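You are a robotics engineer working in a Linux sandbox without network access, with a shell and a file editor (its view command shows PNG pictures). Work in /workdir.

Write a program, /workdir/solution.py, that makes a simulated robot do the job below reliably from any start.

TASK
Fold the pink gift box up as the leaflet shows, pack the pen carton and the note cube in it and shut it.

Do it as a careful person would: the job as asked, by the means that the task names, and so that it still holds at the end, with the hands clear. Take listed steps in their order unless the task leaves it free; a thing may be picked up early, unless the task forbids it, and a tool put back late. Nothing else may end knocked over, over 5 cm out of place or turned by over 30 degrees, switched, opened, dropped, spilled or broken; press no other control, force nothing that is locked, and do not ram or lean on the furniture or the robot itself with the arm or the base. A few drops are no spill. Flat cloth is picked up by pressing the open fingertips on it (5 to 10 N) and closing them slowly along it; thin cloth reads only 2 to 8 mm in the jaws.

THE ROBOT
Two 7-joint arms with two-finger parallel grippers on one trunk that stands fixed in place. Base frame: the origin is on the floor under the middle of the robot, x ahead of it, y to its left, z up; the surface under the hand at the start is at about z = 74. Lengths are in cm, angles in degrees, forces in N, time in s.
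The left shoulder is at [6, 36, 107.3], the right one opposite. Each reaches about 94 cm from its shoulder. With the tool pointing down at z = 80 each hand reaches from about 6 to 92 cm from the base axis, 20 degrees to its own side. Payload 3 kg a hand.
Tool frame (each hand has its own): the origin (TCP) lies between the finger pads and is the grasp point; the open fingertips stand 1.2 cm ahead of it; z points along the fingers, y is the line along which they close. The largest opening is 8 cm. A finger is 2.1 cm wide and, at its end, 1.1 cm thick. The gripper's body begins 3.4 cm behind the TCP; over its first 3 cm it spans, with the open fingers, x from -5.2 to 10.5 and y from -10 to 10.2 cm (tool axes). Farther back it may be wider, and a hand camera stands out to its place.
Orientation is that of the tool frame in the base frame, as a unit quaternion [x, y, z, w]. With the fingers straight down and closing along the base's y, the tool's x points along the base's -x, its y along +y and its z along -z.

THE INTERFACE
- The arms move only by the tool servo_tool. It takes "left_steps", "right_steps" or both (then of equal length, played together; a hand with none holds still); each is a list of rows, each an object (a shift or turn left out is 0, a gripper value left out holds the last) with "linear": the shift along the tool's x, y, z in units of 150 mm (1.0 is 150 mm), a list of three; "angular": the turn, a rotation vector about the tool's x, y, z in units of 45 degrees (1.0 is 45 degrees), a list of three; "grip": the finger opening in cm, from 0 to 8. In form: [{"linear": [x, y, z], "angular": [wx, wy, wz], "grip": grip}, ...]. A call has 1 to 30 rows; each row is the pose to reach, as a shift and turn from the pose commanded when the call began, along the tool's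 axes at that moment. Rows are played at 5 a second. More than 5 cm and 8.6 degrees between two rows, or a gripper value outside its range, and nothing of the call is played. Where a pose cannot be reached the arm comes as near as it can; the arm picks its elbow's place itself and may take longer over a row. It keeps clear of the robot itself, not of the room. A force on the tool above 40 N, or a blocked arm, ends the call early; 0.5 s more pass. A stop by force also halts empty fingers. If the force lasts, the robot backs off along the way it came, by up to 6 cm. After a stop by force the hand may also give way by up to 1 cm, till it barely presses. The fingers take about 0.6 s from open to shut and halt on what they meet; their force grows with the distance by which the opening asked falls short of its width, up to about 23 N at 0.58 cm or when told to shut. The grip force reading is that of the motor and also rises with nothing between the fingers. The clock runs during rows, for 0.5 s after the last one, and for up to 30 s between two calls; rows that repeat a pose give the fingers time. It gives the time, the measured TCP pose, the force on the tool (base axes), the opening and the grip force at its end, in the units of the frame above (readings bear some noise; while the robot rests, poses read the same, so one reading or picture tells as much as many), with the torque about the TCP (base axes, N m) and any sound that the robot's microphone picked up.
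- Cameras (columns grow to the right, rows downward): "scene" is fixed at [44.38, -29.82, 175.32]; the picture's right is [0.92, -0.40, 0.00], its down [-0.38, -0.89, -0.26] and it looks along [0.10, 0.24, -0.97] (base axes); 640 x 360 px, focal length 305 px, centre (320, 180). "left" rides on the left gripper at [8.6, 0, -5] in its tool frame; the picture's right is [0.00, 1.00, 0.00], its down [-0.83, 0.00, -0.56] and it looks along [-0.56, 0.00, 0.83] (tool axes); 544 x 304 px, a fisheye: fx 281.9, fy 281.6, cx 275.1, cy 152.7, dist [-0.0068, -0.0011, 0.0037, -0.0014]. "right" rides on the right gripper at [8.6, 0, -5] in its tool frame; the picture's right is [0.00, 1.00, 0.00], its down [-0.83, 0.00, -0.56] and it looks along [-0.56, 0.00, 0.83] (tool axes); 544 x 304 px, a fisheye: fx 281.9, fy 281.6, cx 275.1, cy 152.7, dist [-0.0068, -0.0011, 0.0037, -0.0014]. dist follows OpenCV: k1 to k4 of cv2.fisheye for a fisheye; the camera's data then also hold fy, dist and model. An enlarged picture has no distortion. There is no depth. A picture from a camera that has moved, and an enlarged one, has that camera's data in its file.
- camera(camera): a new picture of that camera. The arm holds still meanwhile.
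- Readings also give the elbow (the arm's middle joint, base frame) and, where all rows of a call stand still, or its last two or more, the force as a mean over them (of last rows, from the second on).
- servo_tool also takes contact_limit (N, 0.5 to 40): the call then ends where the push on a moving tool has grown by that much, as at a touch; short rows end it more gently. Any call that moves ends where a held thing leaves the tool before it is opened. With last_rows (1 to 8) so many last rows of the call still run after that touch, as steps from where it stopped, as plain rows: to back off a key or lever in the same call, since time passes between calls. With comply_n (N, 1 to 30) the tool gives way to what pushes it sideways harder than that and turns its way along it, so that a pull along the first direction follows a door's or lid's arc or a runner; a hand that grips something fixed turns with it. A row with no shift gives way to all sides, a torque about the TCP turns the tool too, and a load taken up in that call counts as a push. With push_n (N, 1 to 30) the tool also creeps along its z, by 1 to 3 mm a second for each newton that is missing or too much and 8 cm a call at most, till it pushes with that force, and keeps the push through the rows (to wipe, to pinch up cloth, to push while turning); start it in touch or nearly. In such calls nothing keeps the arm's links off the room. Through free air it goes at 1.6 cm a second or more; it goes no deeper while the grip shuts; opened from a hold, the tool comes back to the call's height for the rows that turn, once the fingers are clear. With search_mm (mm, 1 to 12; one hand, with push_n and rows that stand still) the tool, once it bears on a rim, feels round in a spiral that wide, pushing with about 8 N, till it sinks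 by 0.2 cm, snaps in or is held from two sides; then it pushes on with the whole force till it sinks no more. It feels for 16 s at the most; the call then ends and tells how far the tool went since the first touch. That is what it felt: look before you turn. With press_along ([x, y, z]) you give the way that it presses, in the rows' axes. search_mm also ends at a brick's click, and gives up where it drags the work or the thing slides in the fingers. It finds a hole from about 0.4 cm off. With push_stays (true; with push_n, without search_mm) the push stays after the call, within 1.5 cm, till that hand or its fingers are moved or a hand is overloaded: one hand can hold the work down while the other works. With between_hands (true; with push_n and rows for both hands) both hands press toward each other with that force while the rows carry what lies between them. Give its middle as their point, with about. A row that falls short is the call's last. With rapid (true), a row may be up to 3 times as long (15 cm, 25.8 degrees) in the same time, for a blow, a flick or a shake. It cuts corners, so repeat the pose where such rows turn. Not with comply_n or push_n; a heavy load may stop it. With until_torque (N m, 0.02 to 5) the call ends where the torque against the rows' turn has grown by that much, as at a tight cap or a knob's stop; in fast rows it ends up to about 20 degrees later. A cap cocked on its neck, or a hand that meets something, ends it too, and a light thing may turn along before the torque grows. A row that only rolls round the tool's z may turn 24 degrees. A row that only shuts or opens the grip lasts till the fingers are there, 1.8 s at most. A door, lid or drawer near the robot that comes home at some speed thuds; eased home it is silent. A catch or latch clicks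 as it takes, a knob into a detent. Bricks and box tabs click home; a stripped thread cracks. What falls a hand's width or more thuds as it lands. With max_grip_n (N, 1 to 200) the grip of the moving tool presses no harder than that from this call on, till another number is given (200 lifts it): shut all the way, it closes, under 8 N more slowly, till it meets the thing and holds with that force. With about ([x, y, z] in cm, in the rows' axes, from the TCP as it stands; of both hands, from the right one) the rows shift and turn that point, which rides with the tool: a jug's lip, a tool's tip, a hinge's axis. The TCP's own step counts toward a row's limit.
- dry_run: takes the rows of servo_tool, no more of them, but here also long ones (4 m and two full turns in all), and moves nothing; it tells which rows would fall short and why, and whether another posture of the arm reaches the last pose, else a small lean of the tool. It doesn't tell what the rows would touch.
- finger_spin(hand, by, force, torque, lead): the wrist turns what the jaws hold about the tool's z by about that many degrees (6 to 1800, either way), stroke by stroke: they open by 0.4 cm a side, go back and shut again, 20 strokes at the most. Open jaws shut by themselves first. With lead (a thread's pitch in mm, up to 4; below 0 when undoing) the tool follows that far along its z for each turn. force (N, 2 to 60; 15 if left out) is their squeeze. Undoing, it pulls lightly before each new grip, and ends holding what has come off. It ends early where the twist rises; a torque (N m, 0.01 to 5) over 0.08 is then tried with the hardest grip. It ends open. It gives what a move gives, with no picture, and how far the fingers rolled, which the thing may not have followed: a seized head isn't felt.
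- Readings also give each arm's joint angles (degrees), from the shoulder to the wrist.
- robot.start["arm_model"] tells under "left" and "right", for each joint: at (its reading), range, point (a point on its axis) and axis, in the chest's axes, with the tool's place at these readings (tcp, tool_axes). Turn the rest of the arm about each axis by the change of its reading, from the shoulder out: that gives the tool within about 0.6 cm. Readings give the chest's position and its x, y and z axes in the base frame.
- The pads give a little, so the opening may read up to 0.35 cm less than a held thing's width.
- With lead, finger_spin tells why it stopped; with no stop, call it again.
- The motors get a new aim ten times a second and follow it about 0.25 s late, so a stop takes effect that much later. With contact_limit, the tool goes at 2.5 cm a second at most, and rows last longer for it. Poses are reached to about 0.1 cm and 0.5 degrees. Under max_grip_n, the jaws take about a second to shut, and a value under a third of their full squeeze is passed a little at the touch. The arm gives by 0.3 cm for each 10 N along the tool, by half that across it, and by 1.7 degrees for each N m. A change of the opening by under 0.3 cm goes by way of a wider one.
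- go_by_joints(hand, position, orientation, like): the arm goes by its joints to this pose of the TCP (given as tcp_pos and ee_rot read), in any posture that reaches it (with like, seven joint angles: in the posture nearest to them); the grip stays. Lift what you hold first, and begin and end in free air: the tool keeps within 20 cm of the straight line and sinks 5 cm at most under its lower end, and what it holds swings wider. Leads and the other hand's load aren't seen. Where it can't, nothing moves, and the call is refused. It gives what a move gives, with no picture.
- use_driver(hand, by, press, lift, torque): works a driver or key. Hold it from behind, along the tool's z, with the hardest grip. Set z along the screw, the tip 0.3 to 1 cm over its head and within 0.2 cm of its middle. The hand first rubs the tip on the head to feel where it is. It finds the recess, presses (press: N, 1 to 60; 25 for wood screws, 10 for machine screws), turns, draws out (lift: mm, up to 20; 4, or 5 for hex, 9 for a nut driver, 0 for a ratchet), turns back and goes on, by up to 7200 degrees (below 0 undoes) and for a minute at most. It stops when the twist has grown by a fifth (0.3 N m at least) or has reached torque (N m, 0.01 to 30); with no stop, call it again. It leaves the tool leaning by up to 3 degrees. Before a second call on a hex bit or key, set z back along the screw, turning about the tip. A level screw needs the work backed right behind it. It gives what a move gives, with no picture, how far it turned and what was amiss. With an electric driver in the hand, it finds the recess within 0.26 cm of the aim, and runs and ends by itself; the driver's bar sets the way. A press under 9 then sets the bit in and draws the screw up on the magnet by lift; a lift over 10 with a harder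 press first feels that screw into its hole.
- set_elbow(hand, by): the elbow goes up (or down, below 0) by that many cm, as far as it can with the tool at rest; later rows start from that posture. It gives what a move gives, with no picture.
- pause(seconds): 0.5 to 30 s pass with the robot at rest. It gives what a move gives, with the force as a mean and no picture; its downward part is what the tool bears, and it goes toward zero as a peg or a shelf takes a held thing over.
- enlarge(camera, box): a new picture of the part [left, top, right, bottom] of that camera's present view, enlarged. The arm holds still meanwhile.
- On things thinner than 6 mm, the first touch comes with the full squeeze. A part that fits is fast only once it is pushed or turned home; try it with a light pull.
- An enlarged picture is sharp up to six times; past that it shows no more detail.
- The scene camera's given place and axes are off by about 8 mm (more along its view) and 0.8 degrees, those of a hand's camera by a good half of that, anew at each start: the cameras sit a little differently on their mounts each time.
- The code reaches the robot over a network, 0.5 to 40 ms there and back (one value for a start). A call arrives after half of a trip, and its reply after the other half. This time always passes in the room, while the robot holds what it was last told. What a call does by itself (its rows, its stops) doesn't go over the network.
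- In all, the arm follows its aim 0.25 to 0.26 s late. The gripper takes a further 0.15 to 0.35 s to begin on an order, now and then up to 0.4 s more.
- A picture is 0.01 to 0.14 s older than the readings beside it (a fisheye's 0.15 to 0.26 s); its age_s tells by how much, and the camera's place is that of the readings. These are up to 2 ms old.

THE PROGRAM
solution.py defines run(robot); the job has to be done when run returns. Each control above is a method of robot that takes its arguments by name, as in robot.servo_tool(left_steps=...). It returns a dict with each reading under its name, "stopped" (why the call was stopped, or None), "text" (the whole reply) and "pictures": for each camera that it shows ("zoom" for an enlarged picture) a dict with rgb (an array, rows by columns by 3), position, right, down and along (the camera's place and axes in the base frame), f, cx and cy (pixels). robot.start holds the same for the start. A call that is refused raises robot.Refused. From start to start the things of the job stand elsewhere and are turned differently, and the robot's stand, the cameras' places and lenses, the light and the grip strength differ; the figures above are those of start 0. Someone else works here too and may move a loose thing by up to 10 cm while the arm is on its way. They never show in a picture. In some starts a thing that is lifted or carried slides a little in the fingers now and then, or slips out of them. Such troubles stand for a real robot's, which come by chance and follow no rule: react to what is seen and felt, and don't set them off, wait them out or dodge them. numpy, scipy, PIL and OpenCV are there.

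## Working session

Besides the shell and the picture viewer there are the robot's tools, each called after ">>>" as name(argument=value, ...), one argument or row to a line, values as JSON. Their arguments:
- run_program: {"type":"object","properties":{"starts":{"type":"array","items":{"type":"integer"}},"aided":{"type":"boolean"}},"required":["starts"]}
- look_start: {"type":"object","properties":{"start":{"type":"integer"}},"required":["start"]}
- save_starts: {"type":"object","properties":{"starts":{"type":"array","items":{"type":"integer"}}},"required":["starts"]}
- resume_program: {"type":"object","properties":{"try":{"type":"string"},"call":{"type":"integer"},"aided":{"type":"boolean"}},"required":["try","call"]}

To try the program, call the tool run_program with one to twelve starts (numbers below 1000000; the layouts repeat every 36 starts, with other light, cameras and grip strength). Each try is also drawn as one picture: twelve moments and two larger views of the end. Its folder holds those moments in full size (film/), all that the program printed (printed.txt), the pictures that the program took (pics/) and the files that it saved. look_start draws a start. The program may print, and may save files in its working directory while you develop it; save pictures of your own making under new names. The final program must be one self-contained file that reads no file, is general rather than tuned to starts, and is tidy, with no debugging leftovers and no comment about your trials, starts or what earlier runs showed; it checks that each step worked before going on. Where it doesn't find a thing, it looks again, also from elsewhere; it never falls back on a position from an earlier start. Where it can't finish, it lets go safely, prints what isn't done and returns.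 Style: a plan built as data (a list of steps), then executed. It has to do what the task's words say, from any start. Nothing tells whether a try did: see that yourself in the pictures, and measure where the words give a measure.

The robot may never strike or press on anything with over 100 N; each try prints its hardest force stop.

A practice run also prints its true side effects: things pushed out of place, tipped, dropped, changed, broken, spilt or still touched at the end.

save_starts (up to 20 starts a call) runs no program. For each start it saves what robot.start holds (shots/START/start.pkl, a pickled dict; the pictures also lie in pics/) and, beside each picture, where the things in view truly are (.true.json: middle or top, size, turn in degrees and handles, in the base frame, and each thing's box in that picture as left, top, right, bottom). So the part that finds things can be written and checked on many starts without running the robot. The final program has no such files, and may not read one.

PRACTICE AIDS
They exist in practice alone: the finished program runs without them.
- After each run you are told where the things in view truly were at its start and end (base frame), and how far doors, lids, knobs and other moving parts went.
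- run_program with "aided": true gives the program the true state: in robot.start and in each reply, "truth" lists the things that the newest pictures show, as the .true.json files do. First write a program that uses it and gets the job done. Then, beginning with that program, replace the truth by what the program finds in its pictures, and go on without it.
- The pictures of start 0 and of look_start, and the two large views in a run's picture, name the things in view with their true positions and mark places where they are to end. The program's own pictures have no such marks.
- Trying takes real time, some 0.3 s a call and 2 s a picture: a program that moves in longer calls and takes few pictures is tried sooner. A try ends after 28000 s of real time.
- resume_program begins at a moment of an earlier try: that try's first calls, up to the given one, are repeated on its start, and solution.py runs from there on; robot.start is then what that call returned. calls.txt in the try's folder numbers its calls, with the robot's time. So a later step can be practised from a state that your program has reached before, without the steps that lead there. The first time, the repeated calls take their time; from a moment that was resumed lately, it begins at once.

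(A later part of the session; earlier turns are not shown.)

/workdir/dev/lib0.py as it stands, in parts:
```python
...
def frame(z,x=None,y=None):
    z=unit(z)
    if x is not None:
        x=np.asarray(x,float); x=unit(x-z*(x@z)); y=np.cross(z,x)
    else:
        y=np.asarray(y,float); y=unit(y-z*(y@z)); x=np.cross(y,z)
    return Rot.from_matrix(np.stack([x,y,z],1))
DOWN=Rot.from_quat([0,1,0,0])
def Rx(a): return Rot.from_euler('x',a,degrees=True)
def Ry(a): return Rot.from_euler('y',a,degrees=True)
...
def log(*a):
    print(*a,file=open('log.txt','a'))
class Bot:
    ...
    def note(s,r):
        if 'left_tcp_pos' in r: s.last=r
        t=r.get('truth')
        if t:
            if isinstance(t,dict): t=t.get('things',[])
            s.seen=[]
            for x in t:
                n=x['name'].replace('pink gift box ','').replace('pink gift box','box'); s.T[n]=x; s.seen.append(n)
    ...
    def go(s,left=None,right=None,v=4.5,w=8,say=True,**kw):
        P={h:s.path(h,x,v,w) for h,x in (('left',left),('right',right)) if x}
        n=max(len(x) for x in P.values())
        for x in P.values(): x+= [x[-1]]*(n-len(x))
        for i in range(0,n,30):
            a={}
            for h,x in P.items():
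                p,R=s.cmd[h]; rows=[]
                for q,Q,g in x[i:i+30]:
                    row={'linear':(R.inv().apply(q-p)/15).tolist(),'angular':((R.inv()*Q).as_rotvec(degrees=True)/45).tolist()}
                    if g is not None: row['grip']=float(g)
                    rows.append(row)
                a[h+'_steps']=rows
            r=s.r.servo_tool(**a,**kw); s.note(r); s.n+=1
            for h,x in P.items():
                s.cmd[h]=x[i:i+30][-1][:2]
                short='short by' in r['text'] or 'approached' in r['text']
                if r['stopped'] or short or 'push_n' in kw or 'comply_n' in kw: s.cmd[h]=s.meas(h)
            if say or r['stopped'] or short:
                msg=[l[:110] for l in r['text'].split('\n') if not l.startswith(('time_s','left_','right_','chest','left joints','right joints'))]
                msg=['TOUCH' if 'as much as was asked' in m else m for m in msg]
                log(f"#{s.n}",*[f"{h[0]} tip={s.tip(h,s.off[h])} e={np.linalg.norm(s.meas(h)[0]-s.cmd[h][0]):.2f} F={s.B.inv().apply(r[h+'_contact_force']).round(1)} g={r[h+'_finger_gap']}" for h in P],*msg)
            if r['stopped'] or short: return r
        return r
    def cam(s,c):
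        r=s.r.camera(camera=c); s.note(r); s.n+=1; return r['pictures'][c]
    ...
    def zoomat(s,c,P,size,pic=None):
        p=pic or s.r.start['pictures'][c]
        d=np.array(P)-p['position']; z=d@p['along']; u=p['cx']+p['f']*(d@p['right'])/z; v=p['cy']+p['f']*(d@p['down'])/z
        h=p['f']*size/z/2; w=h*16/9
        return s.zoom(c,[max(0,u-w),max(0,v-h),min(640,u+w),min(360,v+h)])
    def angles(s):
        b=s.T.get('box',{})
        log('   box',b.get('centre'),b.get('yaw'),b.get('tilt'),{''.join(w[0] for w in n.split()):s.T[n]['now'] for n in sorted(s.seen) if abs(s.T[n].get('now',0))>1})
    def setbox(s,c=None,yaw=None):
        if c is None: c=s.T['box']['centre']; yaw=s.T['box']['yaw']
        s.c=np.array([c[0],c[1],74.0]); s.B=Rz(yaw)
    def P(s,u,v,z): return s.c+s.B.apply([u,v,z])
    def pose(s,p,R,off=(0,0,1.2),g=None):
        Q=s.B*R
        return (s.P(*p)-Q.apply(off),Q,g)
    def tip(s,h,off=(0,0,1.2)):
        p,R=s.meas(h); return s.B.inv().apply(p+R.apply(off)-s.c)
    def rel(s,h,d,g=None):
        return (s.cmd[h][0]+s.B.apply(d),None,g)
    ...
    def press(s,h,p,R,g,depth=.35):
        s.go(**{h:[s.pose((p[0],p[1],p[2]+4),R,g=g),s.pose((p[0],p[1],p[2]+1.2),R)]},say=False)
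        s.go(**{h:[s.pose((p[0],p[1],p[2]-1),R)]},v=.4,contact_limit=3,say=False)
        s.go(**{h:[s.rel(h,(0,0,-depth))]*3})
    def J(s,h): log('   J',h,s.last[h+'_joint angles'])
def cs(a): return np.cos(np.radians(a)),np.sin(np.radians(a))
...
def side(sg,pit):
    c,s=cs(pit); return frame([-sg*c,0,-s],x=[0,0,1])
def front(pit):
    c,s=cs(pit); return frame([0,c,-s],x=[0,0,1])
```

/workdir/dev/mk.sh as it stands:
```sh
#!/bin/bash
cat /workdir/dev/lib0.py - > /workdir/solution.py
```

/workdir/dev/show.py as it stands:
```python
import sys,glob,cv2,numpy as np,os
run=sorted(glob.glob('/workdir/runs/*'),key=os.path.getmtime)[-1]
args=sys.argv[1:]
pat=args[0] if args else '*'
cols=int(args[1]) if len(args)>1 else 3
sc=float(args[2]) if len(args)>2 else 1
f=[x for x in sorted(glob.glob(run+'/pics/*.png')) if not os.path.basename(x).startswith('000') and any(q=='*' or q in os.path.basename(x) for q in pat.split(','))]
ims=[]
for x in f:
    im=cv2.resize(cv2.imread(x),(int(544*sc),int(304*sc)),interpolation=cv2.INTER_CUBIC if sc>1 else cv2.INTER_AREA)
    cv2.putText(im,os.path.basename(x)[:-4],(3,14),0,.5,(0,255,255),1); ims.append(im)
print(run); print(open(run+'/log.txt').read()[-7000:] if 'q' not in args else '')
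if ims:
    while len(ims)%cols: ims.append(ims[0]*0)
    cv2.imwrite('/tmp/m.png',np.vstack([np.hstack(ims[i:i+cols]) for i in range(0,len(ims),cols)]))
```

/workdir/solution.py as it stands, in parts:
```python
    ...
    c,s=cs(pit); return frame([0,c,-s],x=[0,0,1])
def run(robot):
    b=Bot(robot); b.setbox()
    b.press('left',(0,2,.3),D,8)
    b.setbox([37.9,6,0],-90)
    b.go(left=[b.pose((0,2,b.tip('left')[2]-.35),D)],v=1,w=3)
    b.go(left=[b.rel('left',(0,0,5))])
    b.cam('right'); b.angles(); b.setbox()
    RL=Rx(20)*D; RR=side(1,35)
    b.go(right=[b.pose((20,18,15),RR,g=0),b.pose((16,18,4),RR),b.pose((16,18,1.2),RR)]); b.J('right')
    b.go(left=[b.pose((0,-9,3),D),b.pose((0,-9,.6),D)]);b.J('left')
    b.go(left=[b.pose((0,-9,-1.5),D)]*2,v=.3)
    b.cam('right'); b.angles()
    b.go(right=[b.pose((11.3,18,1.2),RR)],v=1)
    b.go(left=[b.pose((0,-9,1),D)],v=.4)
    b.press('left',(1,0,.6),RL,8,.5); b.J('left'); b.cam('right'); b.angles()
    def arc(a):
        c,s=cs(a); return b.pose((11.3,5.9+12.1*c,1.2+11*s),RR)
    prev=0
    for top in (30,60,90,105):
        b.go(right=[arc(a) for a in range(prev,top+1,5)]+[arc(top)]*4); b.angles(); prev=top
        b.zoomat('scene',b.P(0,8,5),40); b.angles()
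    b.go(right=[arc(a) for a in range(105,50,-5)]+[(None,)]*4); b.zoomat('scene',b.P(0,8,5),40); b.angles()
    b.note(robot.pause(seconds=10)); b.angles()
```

View /tmp/m.png

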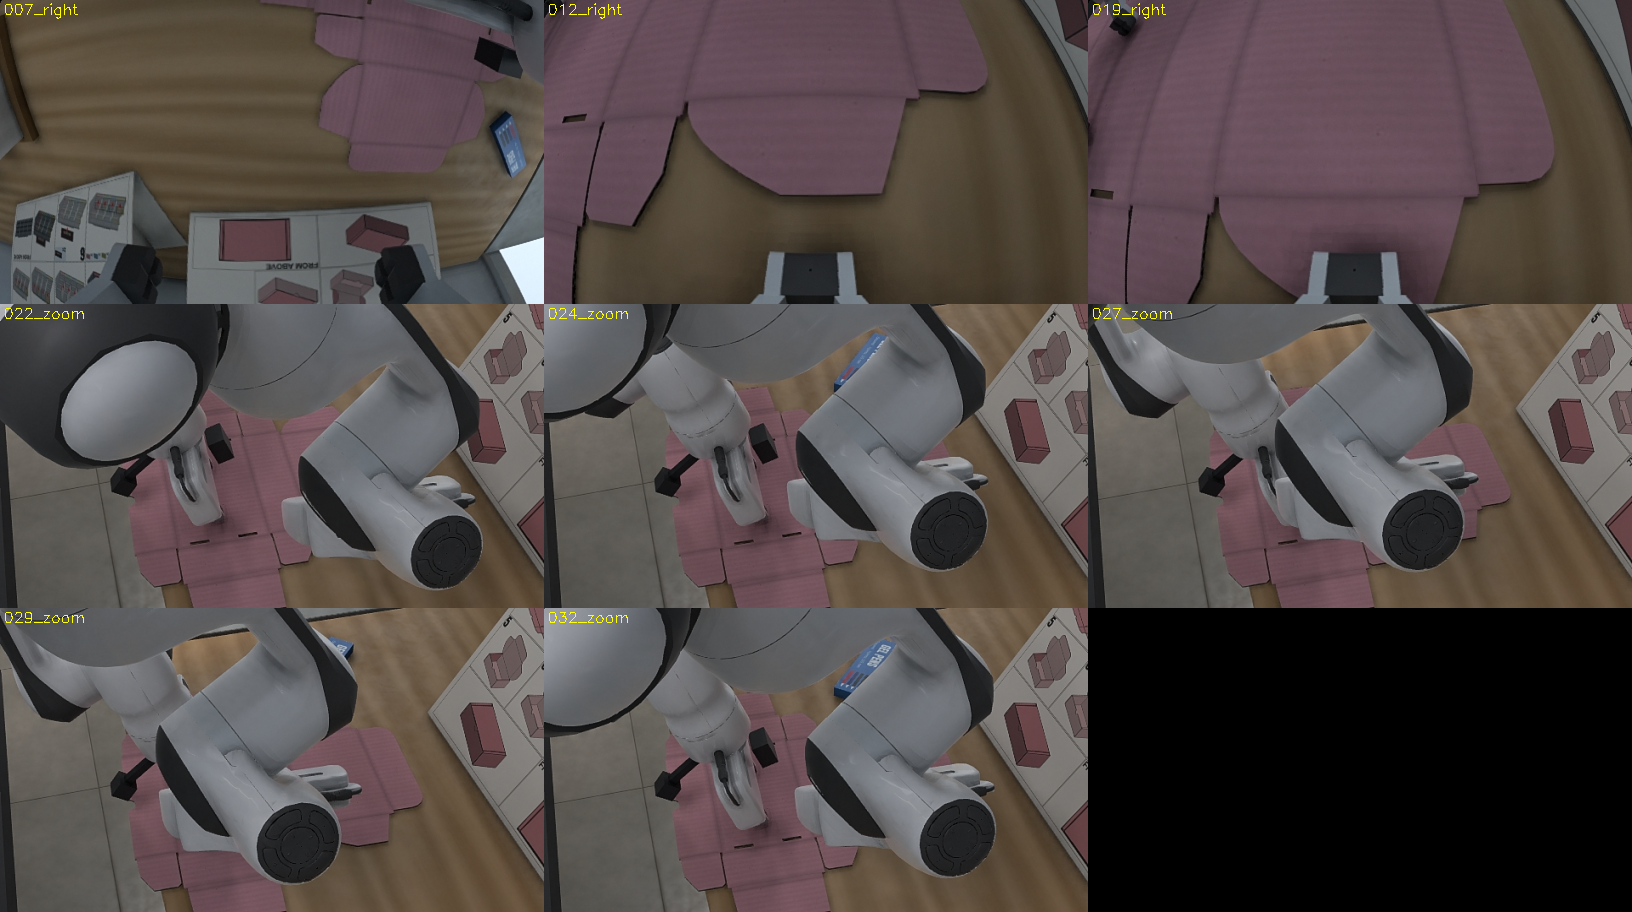

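```bash
cd /workdir; python3 - <<'E'
s=open('dev/lib0.py').read()
s=s.replace("'left joints','right joints'))]\n","'left joints','right joints','stops so far'))]\n")
s=s.replace("if r['stopped'] or short: return r","if 'passed its limit' in r['text']: raise SystemExit\n            if r['stopped'] or short: return r")
open('dev/lib0.py','w').write(s)
s=open('solution.py').read()
s=s[s.index('def run('):]
s=s.replace("b.press('left',(0,2,.3),D,8)","b.press('left',(0,2,.3),D,8,.1)")
s=s.replace("b.go(left=[b.pose((0,2,b.tip('left')[2]-.35),D)],v=1,w=3)","b.go(left=[(None,)]*3,push_n=6); b.cam('right'); b.angles()\n    b.go(left=[b.pose((0,2,b.tip('left')[2]),D)],v=.3,w=1,push_n=6); b.angles()")
s=s.replace("b.cam('right'); b.angles(); b.setbox()","b.cam('right'); b.angles(); b.setbox()\n    if b.c[0]>39: return")
open('/tmp/run.py','w').write(s)
E
dev/mk.sh < /tmp/run.py
```

```text
(no output)
```

>>> run_program(
  starts=[8],
  aided=true,
)

```text
start 8: the program ran to its end; ended at 13 s after 8 calls; force stops 0; side effects: none; picture: runs/010_start8/film.png
truly, at the start (base frame, cm): pink gift box middle [44.5, 6.1, 74.1], turned -93.0 degrees; pen carton middle [66.5, 27.7, 74.8], turned -132.0 degrees; pink gift box inside top [44.9, 6.1, 74.3], turned -93.0 degrees; note cube middle [40.2, -30.6, 75.2], turned 105.0 degrees; pink gift box right back ear middle [52.4, -6.4, 74.1], turned to 0.0 degrees (shut 90.0, open 0.0); pink gift box right inner wall middle [43.6, -12.6, 74.1], turned to 0.0 degrees (shut 90.0, open 0.0); pink gift box right lid wing middle [61.3, -5.5, 74.1], turned to 0.0 degrees (shut 90.0, open 0.0); pink gift box right wall top middle [43.7, -9.6, 74.1], turned to 0.0 degrees (shut 90.0, open 0.0); pink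 gift box right outer wall middle [43.9, -6.5, 74.1], turned to -0.0 degrees (shut 90.0, open 0.0); pink gift box left inner wall middle [45.5, 24.8, 74.1], turned to 0.0 degrees (shut 90.0, open 0.0); pink gift box left back ear middle [53.6, 17.8, 74.1], turned to 0.0 degrees (shut 90.0, open 0.0); pink gift box left wall top middle [45.3, 21.8, 74.1], turned to 0.0 degrees (shut 90.0, open 0.0); pink gift box back wall middle [53.2, 5.7, 74.1], turned to -0.0 degrees (shut 90.0, open 0.0); pink gift box left lid wing middle [62.3, 15.9, 74.1], turned to 0.0 degrees (shut 90.0, open 0.0); pink gift box left outer wall middle [45.2, 18.7, 74.1], turned to -0.0 degrees (shut 90.0, open 0.0); pink gift box lid middle [61.7, 5.3, 74.1], turned to -0.0 degrees (shut 90.0, open 0.0)
truly, at the end (base frame, cm): pink gift box middle [42.2, 5.9, 74.2], turned -92.0 degrees; pen carton middle [66.5, 27.7, 74.8], turned -132.0 degrees; pink gift box inside top [42.6, 5.9, 74.3], turned -92.0 degrees; note cube middle [40.2, -30.6, 75.2], turned 105.0 degrees; pink gift box front wall middle [33.6, 6.2, 74.2], turned to 0.0 degrees (shut 90.0, open 0.0); pink gift box back wall middle [50.9, 5.6, 74.2], turned to 0.0 degrees (shut 90.0, open 0.0); pink gift box left outer wall middle [42.7, 18.5, 74.2], turned to 0.0 degrees (shut 90.0, open 0.0); pink gift box right outer wall middle [41.7, -6.7, 74.2], turned to 0.0 degrees (shut 90.0, open 0.0); pink gift box left front ear middle [34.1, 18.3, 74.2], turned to 0.0 degrees (shut 90.0, open 0.0); pink gift box right front ear middle [33.2, -5.9, 74.2], turned to 0.0 degrees (shut 90.0, open 0.0); pink gift box left wall top middle [42.8, 21.6, 74.2], turned to -0.0 degrees (shut 90.0, open 0.0); pink gift box right wall top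 middle [41.6, -9.8, 74.2], turned to -0.0 degrees (shut 90.0, open 0.0); pink gift box left back ear middle [51.2, 17.7, 74.2], turned to 0.0 degrees (shut 90.0, open 0.0); pink gift box right back ear middle [50.3, -6.5, 74.2], turned to 0.0 degrees (shut 90.0, open 0.0); pink gift box left inner wall middle [42.9, 24.6, 74.2], turned to -0.0 degrees (shut 90.0, open 0.0); pink gift box right inner wall middle [41.5, -12.8, 74.2], turned to -0.0 degrees (shut 90.0, open 0.0)
truly, parts that move: pink gift box right back ear turns from 90 (shut) to 0 (open) degrees: 0 at the start, 0 to 0 on the way, 0 at the end; pink gift box right inner wall turns from 90 (shut) to 0 (open) degrees: 0 at the start, 0 to 0 on the way, -0 at the end; pink gift box right lid wing turns from 90 (shut) to 0 (open) degrees: 0 at the start, 0 to 0 on the way, 0 at the end; pink gift box right wall top turns from 90 (shut) to 0 (open) degrees: 0 at the start, 0 to 0 on the way, -0 at the end; pink gift box right outer wall turns from 90 (shut) to 0 (open) degrees: -0 at the start, -0 to -0 on the way, 0 at the end; pink gift box left inner wall turns from 90 (shut) to 0 (open) degrees: 0 at the start, 0 to 0 on the way, -0 at the end; pink gift box left back ear turns from 90 (shut) to 0 (open) degrees: 0 at the start, 0 to 0 on the way, 0 at the end; pink gift box left wall top turns from 90 (shut) to 0 (open) degrees: 0 at the start, 0 to 0 on the way, -0 at the end
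```

```bash
cd /workdir; python3 dev/show.py '*' 3 1.0
```

```text
/workdir/runs/010_start8
#2 l tip=[0.06 1.94 0.3 ] e=0.00 F=[-0.   0.4  0.3] g=7.97 TOUCH
#3 l tip=[0.1  2.02 0.3 ] e=0.14 F=[-0.9 -0.2  1.8] g=7.97
#4 l tip=[0.11 8.61 0.29] e=0.00 F=[-0.8 -1.5  5.9] g=7.97
   box [44.5, 6.1, 74.1] -93.0 0 {}
#6 l tip=[0.03 2.01 0.3 ] e=0.00 F=[-1.5  1.3  6.6] g=7.97
   box [42.2, 5.9, 74.1] -92.0 0 {}
#7 l tip=[0.   1.9  5.07] e=0.26 F=[-0.2 -0.5 -0.2] g=7.97
   box [42.2, 5.9, 74.2] -92.0 0 {}
```

```bash
cd /workdir; dev/mk.sh <<'E'
def run(robot):
    b=Bot(robot); b.setbox()
    b.go(left=[([50,25,100],None)],say=False); b.cam('scene'); b.cam('left')
    sg=1
    for name,R,g,F,v in [('flat',D,8,2,.3),('flat',D,8,15,.3),('flat fast',D,8,6,1.5),('shut',D,0,6,.3),('t20',Rx(-20)*D,8,3,.3),('t20',Rx(-20)*D,8,8,.3),('t20',Rx(-20)*D,8,15,.3),('t40',Rx(-40)*D,8,6,.3),('t5',Rx(-5)*D,8,6,.3),('y15',Ry(15)*D,0,6,.3)]:
        b.setbox(); c0=b.c.copy()
        b.go(left=[b.pose((0,3,4),R,g=g),b.pose((0,3,1.6),R)],say=False)
        b.go(left=[(None,)]*10,push_n=F,say=False)
        b.setbox(); c0=b.c.copy(); t0=b.tip('left')
        r=b.go(left=[b.rel('left',(-5*sg,0,0))],v=v,push_n=F,press_along=(R.inv().apply([0,0,-1])).tolist(),say=False)
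        log(name,F,v,'finger',b.tip('left')-t0,'box',b.B.inv().apply(np.array(b.T['box']['centre'])-c0),b.B.inv().apply(r['left_contact_force']))
        b.go(left=[b.rel('left',(0,0,3))],say=False); sg=-sg
E
```

```text
(no output)
```

>>> run_program(
  starts=[14],
  aided=true,
)

```text
start 14: the program ran to its end; ended at 16 s after 10 calls; force stops 1, the hardest at 40 N; side effects: desk set is still touched; picture: runs/011_start14/film.png
truly, at the start (base frame, cm): pink gift box middle [47.5, 0.1, 74.1], turned -84.0 degrees; pen carton middle [59.0, 25.3, 74.8], turned 1.0 degrees; pink gift box inside top [47.9, 0.1, 74.3], turned -84.0 degrees; note cube middle [49.9, -31.0, 75.2], turned 36.0 degrees; pink gift box right inner wall middle [49.4, -18.6, 74.1], turned to 0.0 degrees (shut 90.0, open 0.0); pink gift box right wall top middle [49.1, -15.6, 74.1], turned to 0.0 degrees (shut 90.0, open 0.0); pink gift box right outer wall middle [48.8, -12.5, 74.1], turned to -0.0 degrees (shut 90.0, open 0.0); pink gift box right front ear middle [40.2, -12.8, 74.1], turned to -0.0 degrees (shut 90.0, open 0.0); pink gift box right back ear middle [57.2, -11.1, 74.1], turned to 0.0 degrees (shut 90.0, open 0.0); pink gift box right lid wing middle [65.8, -8.9, 74.1], turned to 0.0 degrees (shut 90.0, open 0.0); pink gift box left inner wall middle [45.7, 18.7, 74.1], turned to 0.0 degrees (shut 90.0, open 0.0); pink gift box left back ear middle [54.8, 12.9, 74.1], turned to 0.0 degrees (shut 90.0, open 0.0); pink gift box left wall top middle [46.0, 15.7, 74.1], turned to 0.0 degrees (shut 90.0, open 0.0); pink gift box left outer wall middle [46.3, 12.6, 74.1], turned to -0.0 degrees (shut 90.0, open 0.0); pink gift box left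 lid wing middle [63.7, 12.4, 74.1], turned to 0.0 degrees (shut 90.0, open 0.0); pink gift box front wall middle [38.9, -0.8, 74.1], turned to 0.0 degrees (shut 90.0, open 0.0)
truly, at the end (base frame, cm): pink gift box middle [47.7, 0.4, 74.1], turned -85.0 degrees; pen carton middle [59.0, 25.3, 74.8], turned 1.0 degrees; pink gift box inside top [48.1, 0.5, 74.3], turned -85.0 degrees; note cube middle [49.9, -31.0, 75.2], turned 36.0 degrees; pink gift box back wall middle [56.3, 1.2, 74.1], turned to 0.0 degrees (shut 90.0, open 0.0); pink gift box front wall middle [39.1, -0.4, 74.1], turned to 0.0 degrees (shut 90.0, open 0.0); pink gift box right outer wall middle [48.9, -12.1, 74.2], turned to 0.0 degrees (shut 90.0, open 0.0); pink gift box right back ear middle [57.3, -10.8, 74.2], turned to 0.0 degrees (shut 90.0, open 0.0); pink gift box left outer wall middle [46.5, 13.0, 74.1], turned to 0.0 degrees (shut 90.0, open 0.0); pink gift box left back ear middle [55.0, 13.3, 74.1], turned to 0.0 degrees (shut 90.0, open 0.0); pink gift box lid middle [64.8, 2.1, 74.2], turned to -0.0 degrees (shut 90.0, open 0.0); pink gift box right wall top middle [49.2, -15.2, 74.2], turned to -0.0 degrees (shut 90.0, open 0.0); pink gift box left wall top middle [46.2, 16.0, 74.1], turned to -0.0 degrees (shut 90.0, open 0.0); pink gift box right front ear middle [40.3, -12.4, 74.2], turned to 0.0 degrees (shut 90.0, open 0.0); pink gift box left front ear middle [38.1, 11.7, 74.1], turned to 0.0 degrees (shut 90.0, open 0.0); pink gift box right lid wing middle [65.9, -8.6, 74.2], turned to 0.0 degrees (shut 90.0, open 0.0)
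truly, parts that move: pink gift box right inner wall turns from 90 (shut) to 0 (open) degrees: 0 at the start, 0 to 0 on the way, 0 at the end; pink gift box right wall top turns from 90 (shut) to 0 (open) degrees: 0 at the start, 0 to 0 on the way, -0 at the end; pink gift box right outer wall turns from 90 (shut) to 0 (open) degrees: -0 at the start, -0 to -0 on the way, 0 at the end; pink gift box right front ear turns from 90 (shut) to 0 (open) degrees: -0 at the start, -0 to -0 on the way, 0 at the end; pink gift box right back ear turns from 90 (shut) to 0 (open) degrees: 0 at the start, 0 to 0 on the way, 0 at the end; pink gift box right lid wing turns from 90 (shut) to 0 (open) degrees: 0 at the start, 0 to 0 on the way, 0 at the end; pink gift box left inner wall turns from 90 (shut) to 0 (open) degrees: 0 at the start, 0 to 0 on the way, -0 at the end; pink gift box left back ear turns from 90 (shut) to 0 (open) degrees: 0 at the start, 0 to 0 on the way, 0 at the end
```

```bash
cd /workdir; python3 dev/show.py '*' 3 1.0
```

```text
/workdir/runs/011_start14
flat 2 0.3 finger [-5.1  -0.03 -0.38] box [-0.6   0.06  0.1 ] [-1.28 -0.67  0.3 ]
#10 l tip=[0.49 2.99 0.29] e=0.00 F=[ 0.1 -0.   0. ] g=8.01 stopped in row 4 (left hand): the force on the tool passed its limit at 40 N (the readings are from after the 
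```

```bash
cd /workdir; dev/mk.sh <<'E'
def run(robot):
    b=Bot(robot); b.setbox()
    b.go(left=[([50,25,100],None)],say=False); b.cam('scene'); b.cam('left')
    sg=1
    for name,R,g,F,v in [('flat',D,8,3,.3),('flat fast',D,8,4,1.5),('shut',D,0,4,.3),('t20',Rx(-20)*D,8,2,.3),('t20',Rx(-20)*D,8,5,.3),('t20',Rx(-20)*D,8,8,.3),('t40',Rx(-40)*D,8,4,.3),('t5',Rx(-5)*D,8,4,.3),('y15',Ry(15)*D,0,4,.3),('y15',Ry(15)*D,0,4,.3)]:
      try:
        b.setbox()
        b.go(left=[b.pose((0,3,4),R,g=g),b.pose((0,3,1.6),R)],say=False)
        b.go(left=[b.pose((0,3,-1),R)],v=.4,contact_limit=3,say=False)
        pa=(R.inv().apply([0,0,-1])).tolist()
        b.go(left=[(None,)]*8,push_n=F,press_along=pa,say=False)
        b.setbox(); c0=b.c.copy(); t0=b.tip('left')
        r=b.go(left=[b.rel('left',(-5*sg,0,0))],v=v,push_n=F,press_along=pa,say=False)
        log(name,F,v,'finger',b.tip('left')-t0,'box',b.B.inv().apply(np.array(b.T['box']['centre'])-c0),b.B.inv().apply(r['left_contact_force']))
      except SystemExit: pass
      b.go(left=[b.rel('left',(0,0,3))],say=False); sg=-sg
E
```

```text
(no output)
```

>>> run_program(
  starts=[14],
  aided=true,
)

```text
start 14: the program ran to its end; ended at 95 s after 53 calls; force stops 1, the hardest at 40 N; side effects: none; picture: runs/012_start14/film.png
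truly, at the start (base frame, cm): pink gift box middle [47.5, 0.1, 74.1], turned -84.0 degrees; pen carton middle [59.0, 25.3, 74.8], turned 1.0 degrees; pink gift box inside top [47.9, 0.1, 74.3], turned -84.0 degrees; note cube middle [49.9, -31.0, 75.2], turned 36.0 degrees; pink gift box right inner wall middle [49.4, -18.6, 74.1], turned to 0.0 degrees (shut 90.0, open 0.0); pink gift box right wall top middle [49.1, -15.6, 74.1], turned to 0.0 degrees (shut 90.0, open 0.0); pink gift box right outer wall middle [48.8, -12.5, 74.1], turned to -0.0 degrees (shut 90.0, open 0.0); pink gift box right front ear middle [40.2, -12.8, 74.1], turned to -0.0 degrees (shut 90.0, open 0.0); pink gift box right back ear middle [57.2, -11.1, 74.1], turned to 0.0 degrees (shut 90.0, open 0.0); pink gift box right lid wing middle [65.8, -8.9, 74.1], turned to 0.0 degrees (shut 90.0, open 0.0); pink gift box left inner wall middle [45.7, 18.7, 74.1], turned to 0.0 degrees (shut 90.0, open 0.0); pink gift box left back ear middle [54.8, 12.9, 74.1], turned to 0.0 degrees (shut 90.0, open 0.0); pink gift box left wall top middle [46.0, 15.7, 74.1], turned to 0.0 degrees (shut 90.0, open 0.0); pink gift box left outer wall middle [46.3, 12.6, 74.1], turned to -0.0 degrees (shut 90.0, open 0.0); pink gift box left lid wing middle [63.7, 12.4, 74.1], turned to 0.0 degrees (shut 90.0, open 0.0); pink gift box front wall middle [38.9, -0.8, 74.1], turned to 0.0 degrees (shut 90.0, open 0.0)
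truly, at the end (base frame, cm): pink gift box middle [48.7, -0.1, 74.2], turned -84.0 degrees; pen carton middle [59.1, 25.7, 74.8], turned -3.0 degrees; pink gift box inside top [49.1, -0.1, 74.3], turned -84.0 degrees; note cube middle [49.9, -31.0, 75.2], turned 36.0 degrees; pink gift box back wall middle [57.3, 0.7, 74.2], turned to 0.0 degrees (shut 90.0, open 0.0); pink gift box right outer wall middle [49.9, -12.7, 74.2], turned to 0.0 degrees (shut 90.0, open 0.0); pink gift box right back ear middle [58.3, -11.3, 74.2], turned to 0.0 degrees (shut 90.0, open 0.0); pink gift box front wall middle [40.1, -1.0, 74.2], turned to 0.1 degrees (shut 90.0, open 0.0); pink gift box right wall top middle [50.2, -15.7, 74.2], turned to -0.0 degrees (shut 90.0, open 0.0); pink gift box right front ear middle [41.4, -13.0, 74.2], turned to 0.0 degrees (shut 90.0, open 0.0); pink gift box lid middle [65.7, 1.6, 74.2], turned to -0.0 degrees (shut 90.0, open 0.0); pink gift box left outer wall middle [47.4, 12.4, 74.2], turned to 0.1 degrees (shut 90.0, open 0.0); pink gift box right inner wall middle [50.5, -18.7, 74.2], turned to -0.0 degrees (shut 90.0, open 0.0); pink gift box left back ear middle [55.9, 12.8, 74.2], turned to 0.0 degrees (shut 90.0, open 0.0); pink gift box right lid wing middle [66.9, -9.1, 74.2], turned to 0.0 degrees (shut 90.0, open 0.0); pink gift box left front ear middle [39.0, 11.1, 74.2], turned to -0.0 degrees (shut 90.0, open 0.0)
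truly, parts that move: pink gift box right inner wall turns from 90 (shut) to 0 (open) degrees: 0 at the start, 0 to 0 on the way, -0 at the end; pink gift box right wall top turns from 90 (shut) to 0 (open) degrees: 0 at the start, 0 to 0 on the way, -0 at the end; pink gift box right outer wall turns from 90 (shut) to 0 (open) degrees: -0 at the start, -0 to -0 on the way, 0 at the end; pink gift box right front ear turns from 90 (shut) to 0 (open) degrees: -0 at the start, -0 to -0 on the way, 0 at the end; pink gift box right back ear turns from 90 (shut) to 0 (open) degrees: 0 at the start, 0 to 0 on the way, 0 at the end; pink gift box right lid wing turns from 90 (shut) to 0 (open) degrees: 0 at the start, 0 to 0 on the way, 0 at the end; pink gift box left inner wall turns from 90 (shut) to 0 (open) degrees: 0 at the start, 0 to 0 on the way, -0 at the end; pink gift box left back ear turns from 90 (shut) to 0 (open) degrees: 0 at the start, 0 to 0 on the way, 0 at the end
```

```bash
cd /workdir; python3 dev/show.py '*' 3 1.0 | grep -v TOUCH
```

```text
/workdir/runs/012_start14
flat 3 0.3 finger [-4.99 -0.02 -0.01] box [-0.99  0.1   0.1 ] [-0.02 -0.2   2.9 ]
#12 l tip=[0.94 3.16 0.3 ] e=0.00 F=[0.7 0.7 2. ] g=8.0 stopped in row 3 (left hand): the force on the tool passed its limit at 40 N (the readings are from after the 
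shut 4 0.3 finger [-5.02  0.01 -0.  ] box [-1.09  0.2   0.1 ] [ 0.87 -0.38  3.7 ]
t20 2 0.3 finger [ 5.04 -0.02 -0.01] box [1.11 0.1  0.1 ] [-0.39  0.13  0.7 ]
t20 5 0.3 finger [-4.93 -0.01  0.01] box [-2.3  0.1  0.1] [3.02 0.14 7.8 ]
t20 8 0.3 finger [4.93 0.01 0.01] box [3.12 0.13 0.1 ] [-3.18  0.38  6.8 ]
t40 4 0.3 finger [-4.95 -0.05  0.01] box [-2.12 -0.12  0.1 ] [ 2.47 -0.42  4.7 ]
t5 4 0.3 finger [ 4.97 -0.01  0.  ] box [1.83 0.21 0.2 ] [-1.78 -0.72  3.5 ]
y15 4 0.3 finger [-4.99  0.05  0.02] box [-2.09  0.22  0.1 ] [0.93 0.2  0.6 ]
y15 4 0.3 finger [4.94 0.06 0.01] box [2.33 0.2  0.1 ] [-0.74 -0.44  3.3 ]
```

```bash
cd /workdir
dev/mk.sh <<'E'
def run(robot):
    b=Bot(robot); b.setbox()
    def cage(z,g=None): return dict(left=[b.pose((-12.9,12.6,z),D,g=g)],right=[b.pose((12.9,12.6,z),D,g=g)])
    b.go(**cage(10,0)); b.go(**cage(1)); b.go(**cage(.03),v=.3)
    b.setbox([37.7,6,0],-90)
    b.go(**cage(.03),v=.6); b.angles(); b.go(**cage(6))
    b.cam('right'); b.angles(); b.setbox()
    if b.c[0]>39: return
    RL=Rx(20)*D; RR=side(1,35)
    b.go(right=[b.pose((20,18,15),RR,g=0),b.pose((16,18,4),RR),b.pose((16,18,1.2),RR)],left=[b.pose((0,-9,6),D,g=8),b.pose((0,-9,.6),D)]); b.J('right')
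    b.go(left=[b.pose((0,-9,-1.5),D)]*2,v=.3)
    b.cam('right'); b.angles()
    b.go(right=[b.pose((11.3,18,1.2),RR)],v=1)
    b.go(left=[b.pose((0,-9,1),D)],v=.4)
    b.press('left',(1,0,.6),RL,8,.5); b.J('left'); b.cam('right'); b.angles()
    def arc(a):
        c,s=cs(a); return b.pose((11.3,5.9+12.1*c,1.2+11*s),RR)
    prev=0
    for top in (30,60,90,105):
        b.go(right=[arc(a) for a in range(prev,top+1,5)]+[arc(top)]*4); b.angles(); prev=top
        b.cam('right'); b.angles()
    b.go(right=[arc(a) for a in range(105,50,-5)]+[(None,)]*4); b.zoomat('scene',b.P(0,8,5),40); b.angles()
    b.note(robot.pause(seconds=10)); b.angles()
E
```

```text
(no output)
```

>>> run_program(
  starts=[8],
  aided=true,
)

```text
start 8: the program ran to its end; ended at 46 s after 26 calls; force stops 0; side effects: desk set is still touched; desk set right dust is still touched; picture: runs/013_start8/film.png
truly, at the start (base frame, cm): pink gift box middle [44.5, 6.1, 74.1], turned -93.0 degrees; pen carton middle [66.5, 27.7, 74.8], turned -132.0 degrees; pink gift box inside top [44.9, 6.1, 74.3], turned -93.0 degrees; note cube middle [40.2, -30.6, 75.2], turned 105.0 degrees; pink gift box right back ear middle [52.4, -6.4, 74.1], turned to 0.0 degrees (shut 90.0, open 0.0); pink gift box right inner wall middle [43.6, -12.6, 74.1], turned to 0.0 degrees (shut 90.0, open 0.0); pink gift box right lid wing middle [61.3, -5.5, 74.1], turned to 0.0 degrees (shut 90.0, open 0.0); pink gift box right wall top middle [43.7, -9.6, 74.1], turned to 0.0 degrees (shut 90.0, open 0.0); pink gift box right outer wall middle [43.9, -6.5, 74.1], turned to -0.0 degrees (shut 90.0, open 0.0); pink gift box left inner wall middle [45.5, 24.8, 74.1], turned to 0.0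 degrees (shut 90.0, open 0.0); pink gift box left back ear middle [53.6, 17.8, 74.1], turned to 0.0 degrees (shut 90.0, open 0.0); pink gift box left wall top middle [45.3, 21.8, 74.1], turned to 0.0 degrees (shut 90.0, open 0.0); pink gift box back wall middle [53.2, 5.7, 74.1], turned to -0.0 degrees (shut 90.0, open 0.0); pink gift box left lid wing middle [62.3, 15.9, 74.1], turned to 0.0 degrees (shut 90.0, open 0.0); pink gift box left outer wall middle [45.2, 18.7, 74.1], turned to -0.0 degrees (shut 90.0, open 0.0); pink gift box lid middle [61.7, 5.3, 74.1], turned to -0.0 degrees (shut 90.0, open 0.0)
truly, at the end (base frame, cm): pink gift box middle [37.5, 6.7, 74.2], turned -88.0 degrees; pen carton middle [66.5, 27.7, 74.8], turned -132.0 degrees; pink gift box inside top [37.9, 6.7, 74.3], turned -88.0 degrees; note cube middle [40.2, -30.6, 75.2], turned 105.0 degrees; pink gift box right lid wing middle [50.0, -3.3, 83.8], turned to 32.8 degrees (shut 90.0, open 0.0); pink gift box back wall middle [45.2, 6.9, 76.3], turned to 50.7 degrees (shut 90.0, open 0.0); pink gift box front wall middle [28.9, 6.4, 74.1], turned to -1.5 degrees (shut 90.0, open 0.0); pink gift box right back ear middle [45.5, -5.2, 76.2], turned to -1.4 degrees (shut 90.0, open 0.0); pink gift box right outer wall middle [38.0, -5.9, 74.2], turned to 0.0 degrees (shut 90.0, open 0.0); pink gift box lid middle [50.4, 7.1, 83.0], turned to 1.9 degrees (shut 90.0, open 0.0); pink gift box right front ear middle [29.4, -5.7, 74.1], turned to 0.0 degrees (shut 90.0, open 0.0); pink gift box right wall top middle [38.1, -9.0, 74.2], turned to -0.0 degrees (shut 90.0, open 0.0); pink gift box left outer wall middle [37.1, 19.3, 74.2], turned to 0.1 degrees (shut 90.0, open 0.0); pink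 gift box tuck flap middle [55.3, 7.3, 89.4], turned to -0.0 degrees (shut 90.0, open 0.0); pink gift box left back ear middle [44.7, 19.0, 76.2], turned to -0.0 degrees (shut 90.0, open 0.0); pink gift box left front ear middle [28.6, 18.5, 74.1], turned to 0.0 degrees (shut 90.0, open 0.0)
truly, parts that move: pink gift box right back ear turns from 90 (shut) to 0 (open) degrees: 0 at the start, -2.8 to 0 on the way, -1.4 at the end; pink gift box right inner wall turns from 90 (shut) to 0 (open) degrees: 0 at the start, 0 to 0 on the way, -0 at the end; pink gift box right lid wing turns from 90 (shut) to 0 (open) degrees: 0 at the start, 0 to 46.6 on the way, 32.8 at the end; pink gift box right wall top turns from 90 (shut) to 0 (open) degrees: 0 at the start, 0 to 0 on the way, -0 at the end; pink gift box right outer wall turns from 90 (shut) to 0 (open) degrees: -0 at the start, -0 to 0.1 on the way, 0 at the end; pink gift box left inner wall turns from 90 (shut) to 0 (open) degrees: 0 at the start, 0 to 0 on the way, -0 at the end; pink gift box left back ear turns from 90 (shut) to 0 (open) degrees: 0 at the start, 0 to 0 on the way, -0 at the end; pink gift box left wall top turns from 90 (shut) to 0 (open) degrees: 0 at the start, 0 to 0 on the way, -0 at the end
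```

```bash
cd /workdir; python3 dev/show.py '*' 4 .8
```

```text
/workdir/runs/013_start8
#1 l tip=[-12.81  12.71  10.35] e=0.38 F=[-0.4 -0.2  0.3] g=0.0 r tip=[12.98 12.49  9.89] e=0.18 F=[ 0.2 -0.7 -0.1] g=0.0
#2 l tip=[-12.74  12.86   1.39] e=0.50 F=[ 0.8 -1.2  1.4] g=0.0 r tip=[12.99 12.44  1.01] e=0.19 F=[-0.2 -0.5  0.5] g=0.0
#3 l tip=[-12.83  12.6    0.11] e=0.11 F=[ 0.3 -0.5  0.3] g=0.0 r tip=[12.93 12.54  0.1 ] e=0.10 F=[-0.3 -1.8 -0.6] g=0.0
#4 l tip=[-12.9   12.76   0.04] e=0.16 F=[0.7 0.2 0. ] g=0.0 r tip=[12.94 12.65  0.02] e=0.06 F=[0.6 0.7 0.2] g=0.0
   box [38.3, 6.0, 74.2] -91.0 0 {}
#5 l tip=[-12.91  12.73   6.09] e=0.16 F=[-0.7 -0.3  0.5] g=0.0 r tip=[12.86 12.49  6.04] e=0.12 F=[-0.2  1.1 -0.2] g=0.0
   box [38.3, 6.0, 74.2] -91.0 0 {}
#7 l tip=[-0.01 -8.87  0.61] e=0.13 F=[-0.6  1.  -0.4] g=8.0 r tip=[16.04 18.04  1.03] e=0.18 F=[-0.1 -0.  -0.4] g=0.0
   J right [-4.1, 40.5, 20.0, 120.7, 81.7, 41.3, 26.7]
#8 l tip=[-0.03 -9.03 -1.52] e=0.05 F=[-0.1  0.5  1.4] g=8.0
   box [37.6, 6.0, 75.5] -91.0 23 {'bw': -1.1, 'fw': -1.3}
#10 r tip=[11.29 17.9   1.23] e=0.10 F=[0.2 0.  0.9] g=0.0
#11 l tip=[ 0.09 -9.    1.02] e=0.09 F=[-0.1  0.3 -0.8] g=8.0
#13 l tip=[1.04 0.11 1.  ] e=0.00 F=[-0.7  0.4  0.2] g=8.0 TOUCH
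#14 l tip=[1.07 0.07 0.81] e=0.32 F=[-1.6  2.   7.1] g=7.99
   J left [87.1, 33.5, -41.0, 149.5, -31.0, -10.3, 83.8]
   box [37.6, 6.6, 74.4] -89.0 4 {'bw': 5.1, 'fw': -1.5, 'l': 1.6, 'rbe': -1.4, 'rlw': 8.5}
#16 r tip=[11.27 16.3   6.69] e=0.09 F=[-0.2  0.4 -2.7] g=0.0
   box [37.5, 6.6, 74.6] -88.0 9 {'bw': 13.7, 'fw': -1.5, 'l': 7.0, 'rbe': -1.4, 'rlw': 21.7}
   box [37.5, 6.6, 74.6] -88.0 9 {'bw': 13.7, 'fw': -1.5, 'l': 7.0, 'rbe': -1.4, 'rlw': 21.7}
#18 r tip=[11.31 11.85 10.62] e=0.15 F=[-0.4  1.2 -1.9] g=0.0
   box [37.5, 6.6, 74.6] -89.0 8 {'bw': 40.2, 'fw': -1.5, 'l': 8.6, 'rbe': -1.4, 'rlw': 32.8}
   box [37.5, 6.6, 74.6] -89.0 8 {'bw': 40.2, 'fw': -1.5, 'l': 8.6, 'rbe': -1.4, 'rlw': 32.8}
#20 r tip=[11.32  5.85 12.23] e=0.07 F=[ 0.5  2.4 -1.3] g=0.0
   box [37.5, 6.6, 74.6] -89.0 8 {'bw': 70.0, 'fw': -1.5, 'l': 6.8, 'rbe': -1.4, 'rlw': 41.6}
   box [37.5, 6.6, 74.6] -89.0 8 {'bw': 70.0, 'fw': -1.5, 'l': 6.7, 'rbe': -1.4, 'rlw': 41.6}
#22 r tip=[11.39  2.66 11.9 ] e=0.16 F=[ 1.3  2.5 -2.4] g=0.0
   box [37.5, 6.6, 74.5] -89.0 7 {'bw': 85.5, 'fw': -1.5, 'l': 5.9, 'rbe': -1.4, 'rlw': 46.6}
   box [37.5, 6.6, 74.5] -89.0 7 {'bw': 85.5, 'fw': -1.5, 'l': 5.9, 'rbe': -1.4, 'rlw': 46.6}
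#24 r tip=[11.3  12.79 10.26] e=0.07 F=[ 0.7  0.  -1.6] g=0.0
   box [37.5, 6.7, 74.2] -88.0 0 {'bw': 50.7, 'fw': -1.5, 'l': 1.9, 'rbe': -1.4, 'rlw': 32.8}
   box [37.5, 6.7, 74.2] -88.0 0 {'bw': 50.7, 'fw': -1.5, 'l': 1.9, 'rbe': -1.4, 'rlw': 32.8}
```

View /tmp/m.png

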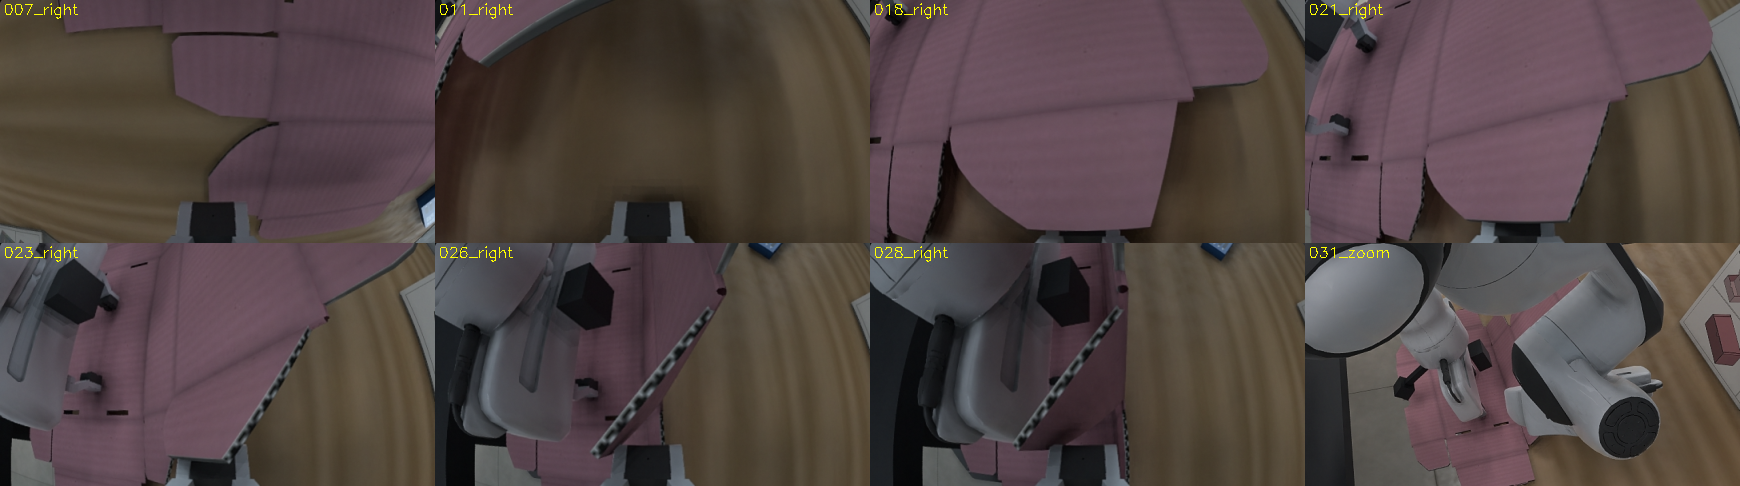

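```bash
cd /workdir
dev/mk.sh <<'E'
def run(robot):
    b=Bot(robot); b.setbox([38.3,6,0],-91)
    RL=Rx(-25)*D; RR=front(35)
    b.go(right=[b.pose((16,0,14),frame([0,0,-1],x=[1,0,0]),g=0),b.pose((10,-16,12),frame([0,0,-1],x=[.5,1,0])),b.pose((7,-16,6),RR)],left=[b.pose((-6,0,8),RL)],say=False)
    b.press('left',(-5,-2,.7),RL,5,.6); b.cam('right'); b.angles()
    def arc(a,r=4.5,d=1.1):
        c,s=cs(a); return b.pose((7,-5.9-r*c-d*s,.15+r*s-d*c),RR)
    b.go(right=[b.pose((7,-13.5,-2.5),RR),b.pose((7,-10,-2.5),RR)],v=2,say=False)
    def cyc(top,lo,hold=0):
        b.go(right=[arc(a) for a in range(max(0,top-100),top+1,8)]+[arc(top)]*6); b.angles()
        if hold: b.note(robot.pause(seconds=hold))
        b.go(right=[arc(a) for a in range(top,lo-1,-8)]+[(None,)]*4); b.angles()
    cyc(60,-10); cyc(90,-5); cyc(90,-5,10)
    b.go(left=[b.rel('left',(0,0,2))],say=False); b.press('left',(-5,4,.7),RL,5,.6)
    cyc(110,20); cyc(130,30); cyc(150,40); b.cam('right'); cyc(165,50)
    b.note(robot.pause(seconds=10)); b.angles()
E
```

```text
(no output)
```

>>> resume_program(
  try="013_start8",
  call=6,
  aided=true,
)

```text
start 8: the program ran to its end; ended at 95 s after 27 calls; force stops 0; side effects: desk set is still touched; picture: runs/014_start8/film.png
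truly, at the start (base frame, cm): pink gift box middle [44.5, 6.1, 74.1], turned -93.0 degrees; pen carton middle [66.5, 27.7, 74.8], turned -132.0 degrees; pink gift box inside top [44.9, 6.1, 74.3], turned -93.0 degrees; note cube middle [40.2, -30.6, 75.2], turned 105.0 degrees; pink gift box right back ear middle [52.4, -6.4, 74.1], turned to 0.0 degrees (shut 90.0, open 0.0); pink gift box right inner wall middle [43.6, -12.6, 74.1], turned to 0.0 degrees (shut 90.0, open 0.0); pink gift box right lid wing middle [61.3, -5.5, 74.1], turned to 0.0 degrees (shut 90.0, open 0.0); pink gift box right wall top middle [43.7, -9.6, 74.1], turned to 0.0 degrees (shut 90.0, open 0.0); pink gift box right outer wall middle [43.9, -6.5, 74.1], turned to -0.0 degrees (shut 90.0, open 0.0); pink gift box left inner wall middle [45.5, 24.8, 74.1], turned to 0.0 degrees (shut 90.0, open 0.0); pink gift box left back ear middle [53.6, 17.8, 74.1], turned to 0.0 degrees (shut 90.0, open 0.0); pink gift box left wall top middle [45.3, 21.8, 74.1], turned to 0.0 degrees (shut 90.0, open 0.0); pink gift box back wall middle [53.2, 5.7, 74.1], turned to -0.0 degrees (shut 90.0, open 0.0); pink gift box left lid wing middle [62.3, 15.9, 74.1], turned to 0.0 degrees (shut 90.0, open 0.0); pink gift box left outer wall middle [45.2, 18.7, 74.1], turned to -0.0 degrees (shut 90.0, open 0.0); pink gift box lid middle [61.7, 5.3, 74.1], turned to -0.0 degrees (shut 90.0, open 0.0)
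truly, at the end (base frame, cm): pink gift box middle [38.8, 5.9, 74.1], turned -90.0 degrees; pen carton middle [66.5, 27.7, 74.8], turned -132.0 degrees; pink gift box inside top [39.2, 5.9, 74.3], turned -90.0 degrees; note cube middle [40.2, -30.6, 75.2], turned 105.0 degrees; pink gift box back wall middle [47.5, 5.9, 74.1], turned to 0.0 degrees (shut 90.0, open 0.0); pink gift box right front ear middle [30.2, -6.1, 73.8], turned to -0.0 degrees (shut 90.0, open 0.0); pink gift box front wall middle [30.2, 6.0, 73.8], turned to -6.8 degrees (shut 90.0, open 0.0); pink gift box left back ear middle [47.4, 18.0, 74.2], turned to 0.0 degrees (shut 90.0, open 0.0); pink gift box left outer wall middle [38.9, 18.5, 74.2], turned to 0.0 degrees (shut 90.0, open 0.0); pink gift box left wall top middle [38.9, 21.6, 74.2], turned to -0.0 degrees (shut 90.0, open 0.0); pink gift box right outer wall middle [38.7, -6.7, 74.2], turned to 0.0 degrees (shut 90.0, open 0.0); pink gift box lid middle [56.0, 5.8, 74.2], turned to -0.0 degrees (shut 90.0, open 0.0); pink gift box left lid wing middle [56.2, 16.5, 74.2], turned to 0.0 degrees (shut 90.0, open 0.0); pink gift box left inner wall middle [39.0, 24.7, 74.2], turned to -0.0 degrees (shut 90.0, open 0.0); pink gift box right wall top middle [38.7, -9.7, 74.2], turned to -0.0 degrees (shut 90.0, open 0.0); pink gift box left front ear middle [30.4, 18.1, 73.8], turned to 0.0 degrees (shut 90.0, open 0.0)
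truly, parts that move: pink gift box right back ear turns from 90 (shut) to 0 (open) degrees: 0 at the start, 0 to 0 on the way, 0 at the end; pink gift box right inner wall turns from 90 (shut) to 0 (open) degrees: 0 at the start, 0 to 0 on the way, -0 at the end; pink gift box right lid wing turns from 90 (shut) to 0 (open) degrees: 0 at the start, 0 to 0 on the way, 0 at the end; pink gift box right wall top turns from 90 (shut) to 0 (open) degrees: 0 at the start, 0 to 0 on the way, -0 at the end; pink gift box right outer wall turns from 90 (shut) to 0 (open) degrees: -0 at the start, -0 to 0.1 on the way, 0 at the end; pink gift box left inner wall turns from 90 (shut) to 0 (open) degrees: 0 at the start, 0 to 0 on the way, -0 at the end; pink gift box left back ear turns from 90 (shut) to 0 (open) degrees: 0 at the start, 0 to 0 on the way, 0 at the end; pink gift box left wall top turns from 90 (shut) to 0 (open) degrees: 0 at the start, 0 to 0 on the way, -0 at the end
```

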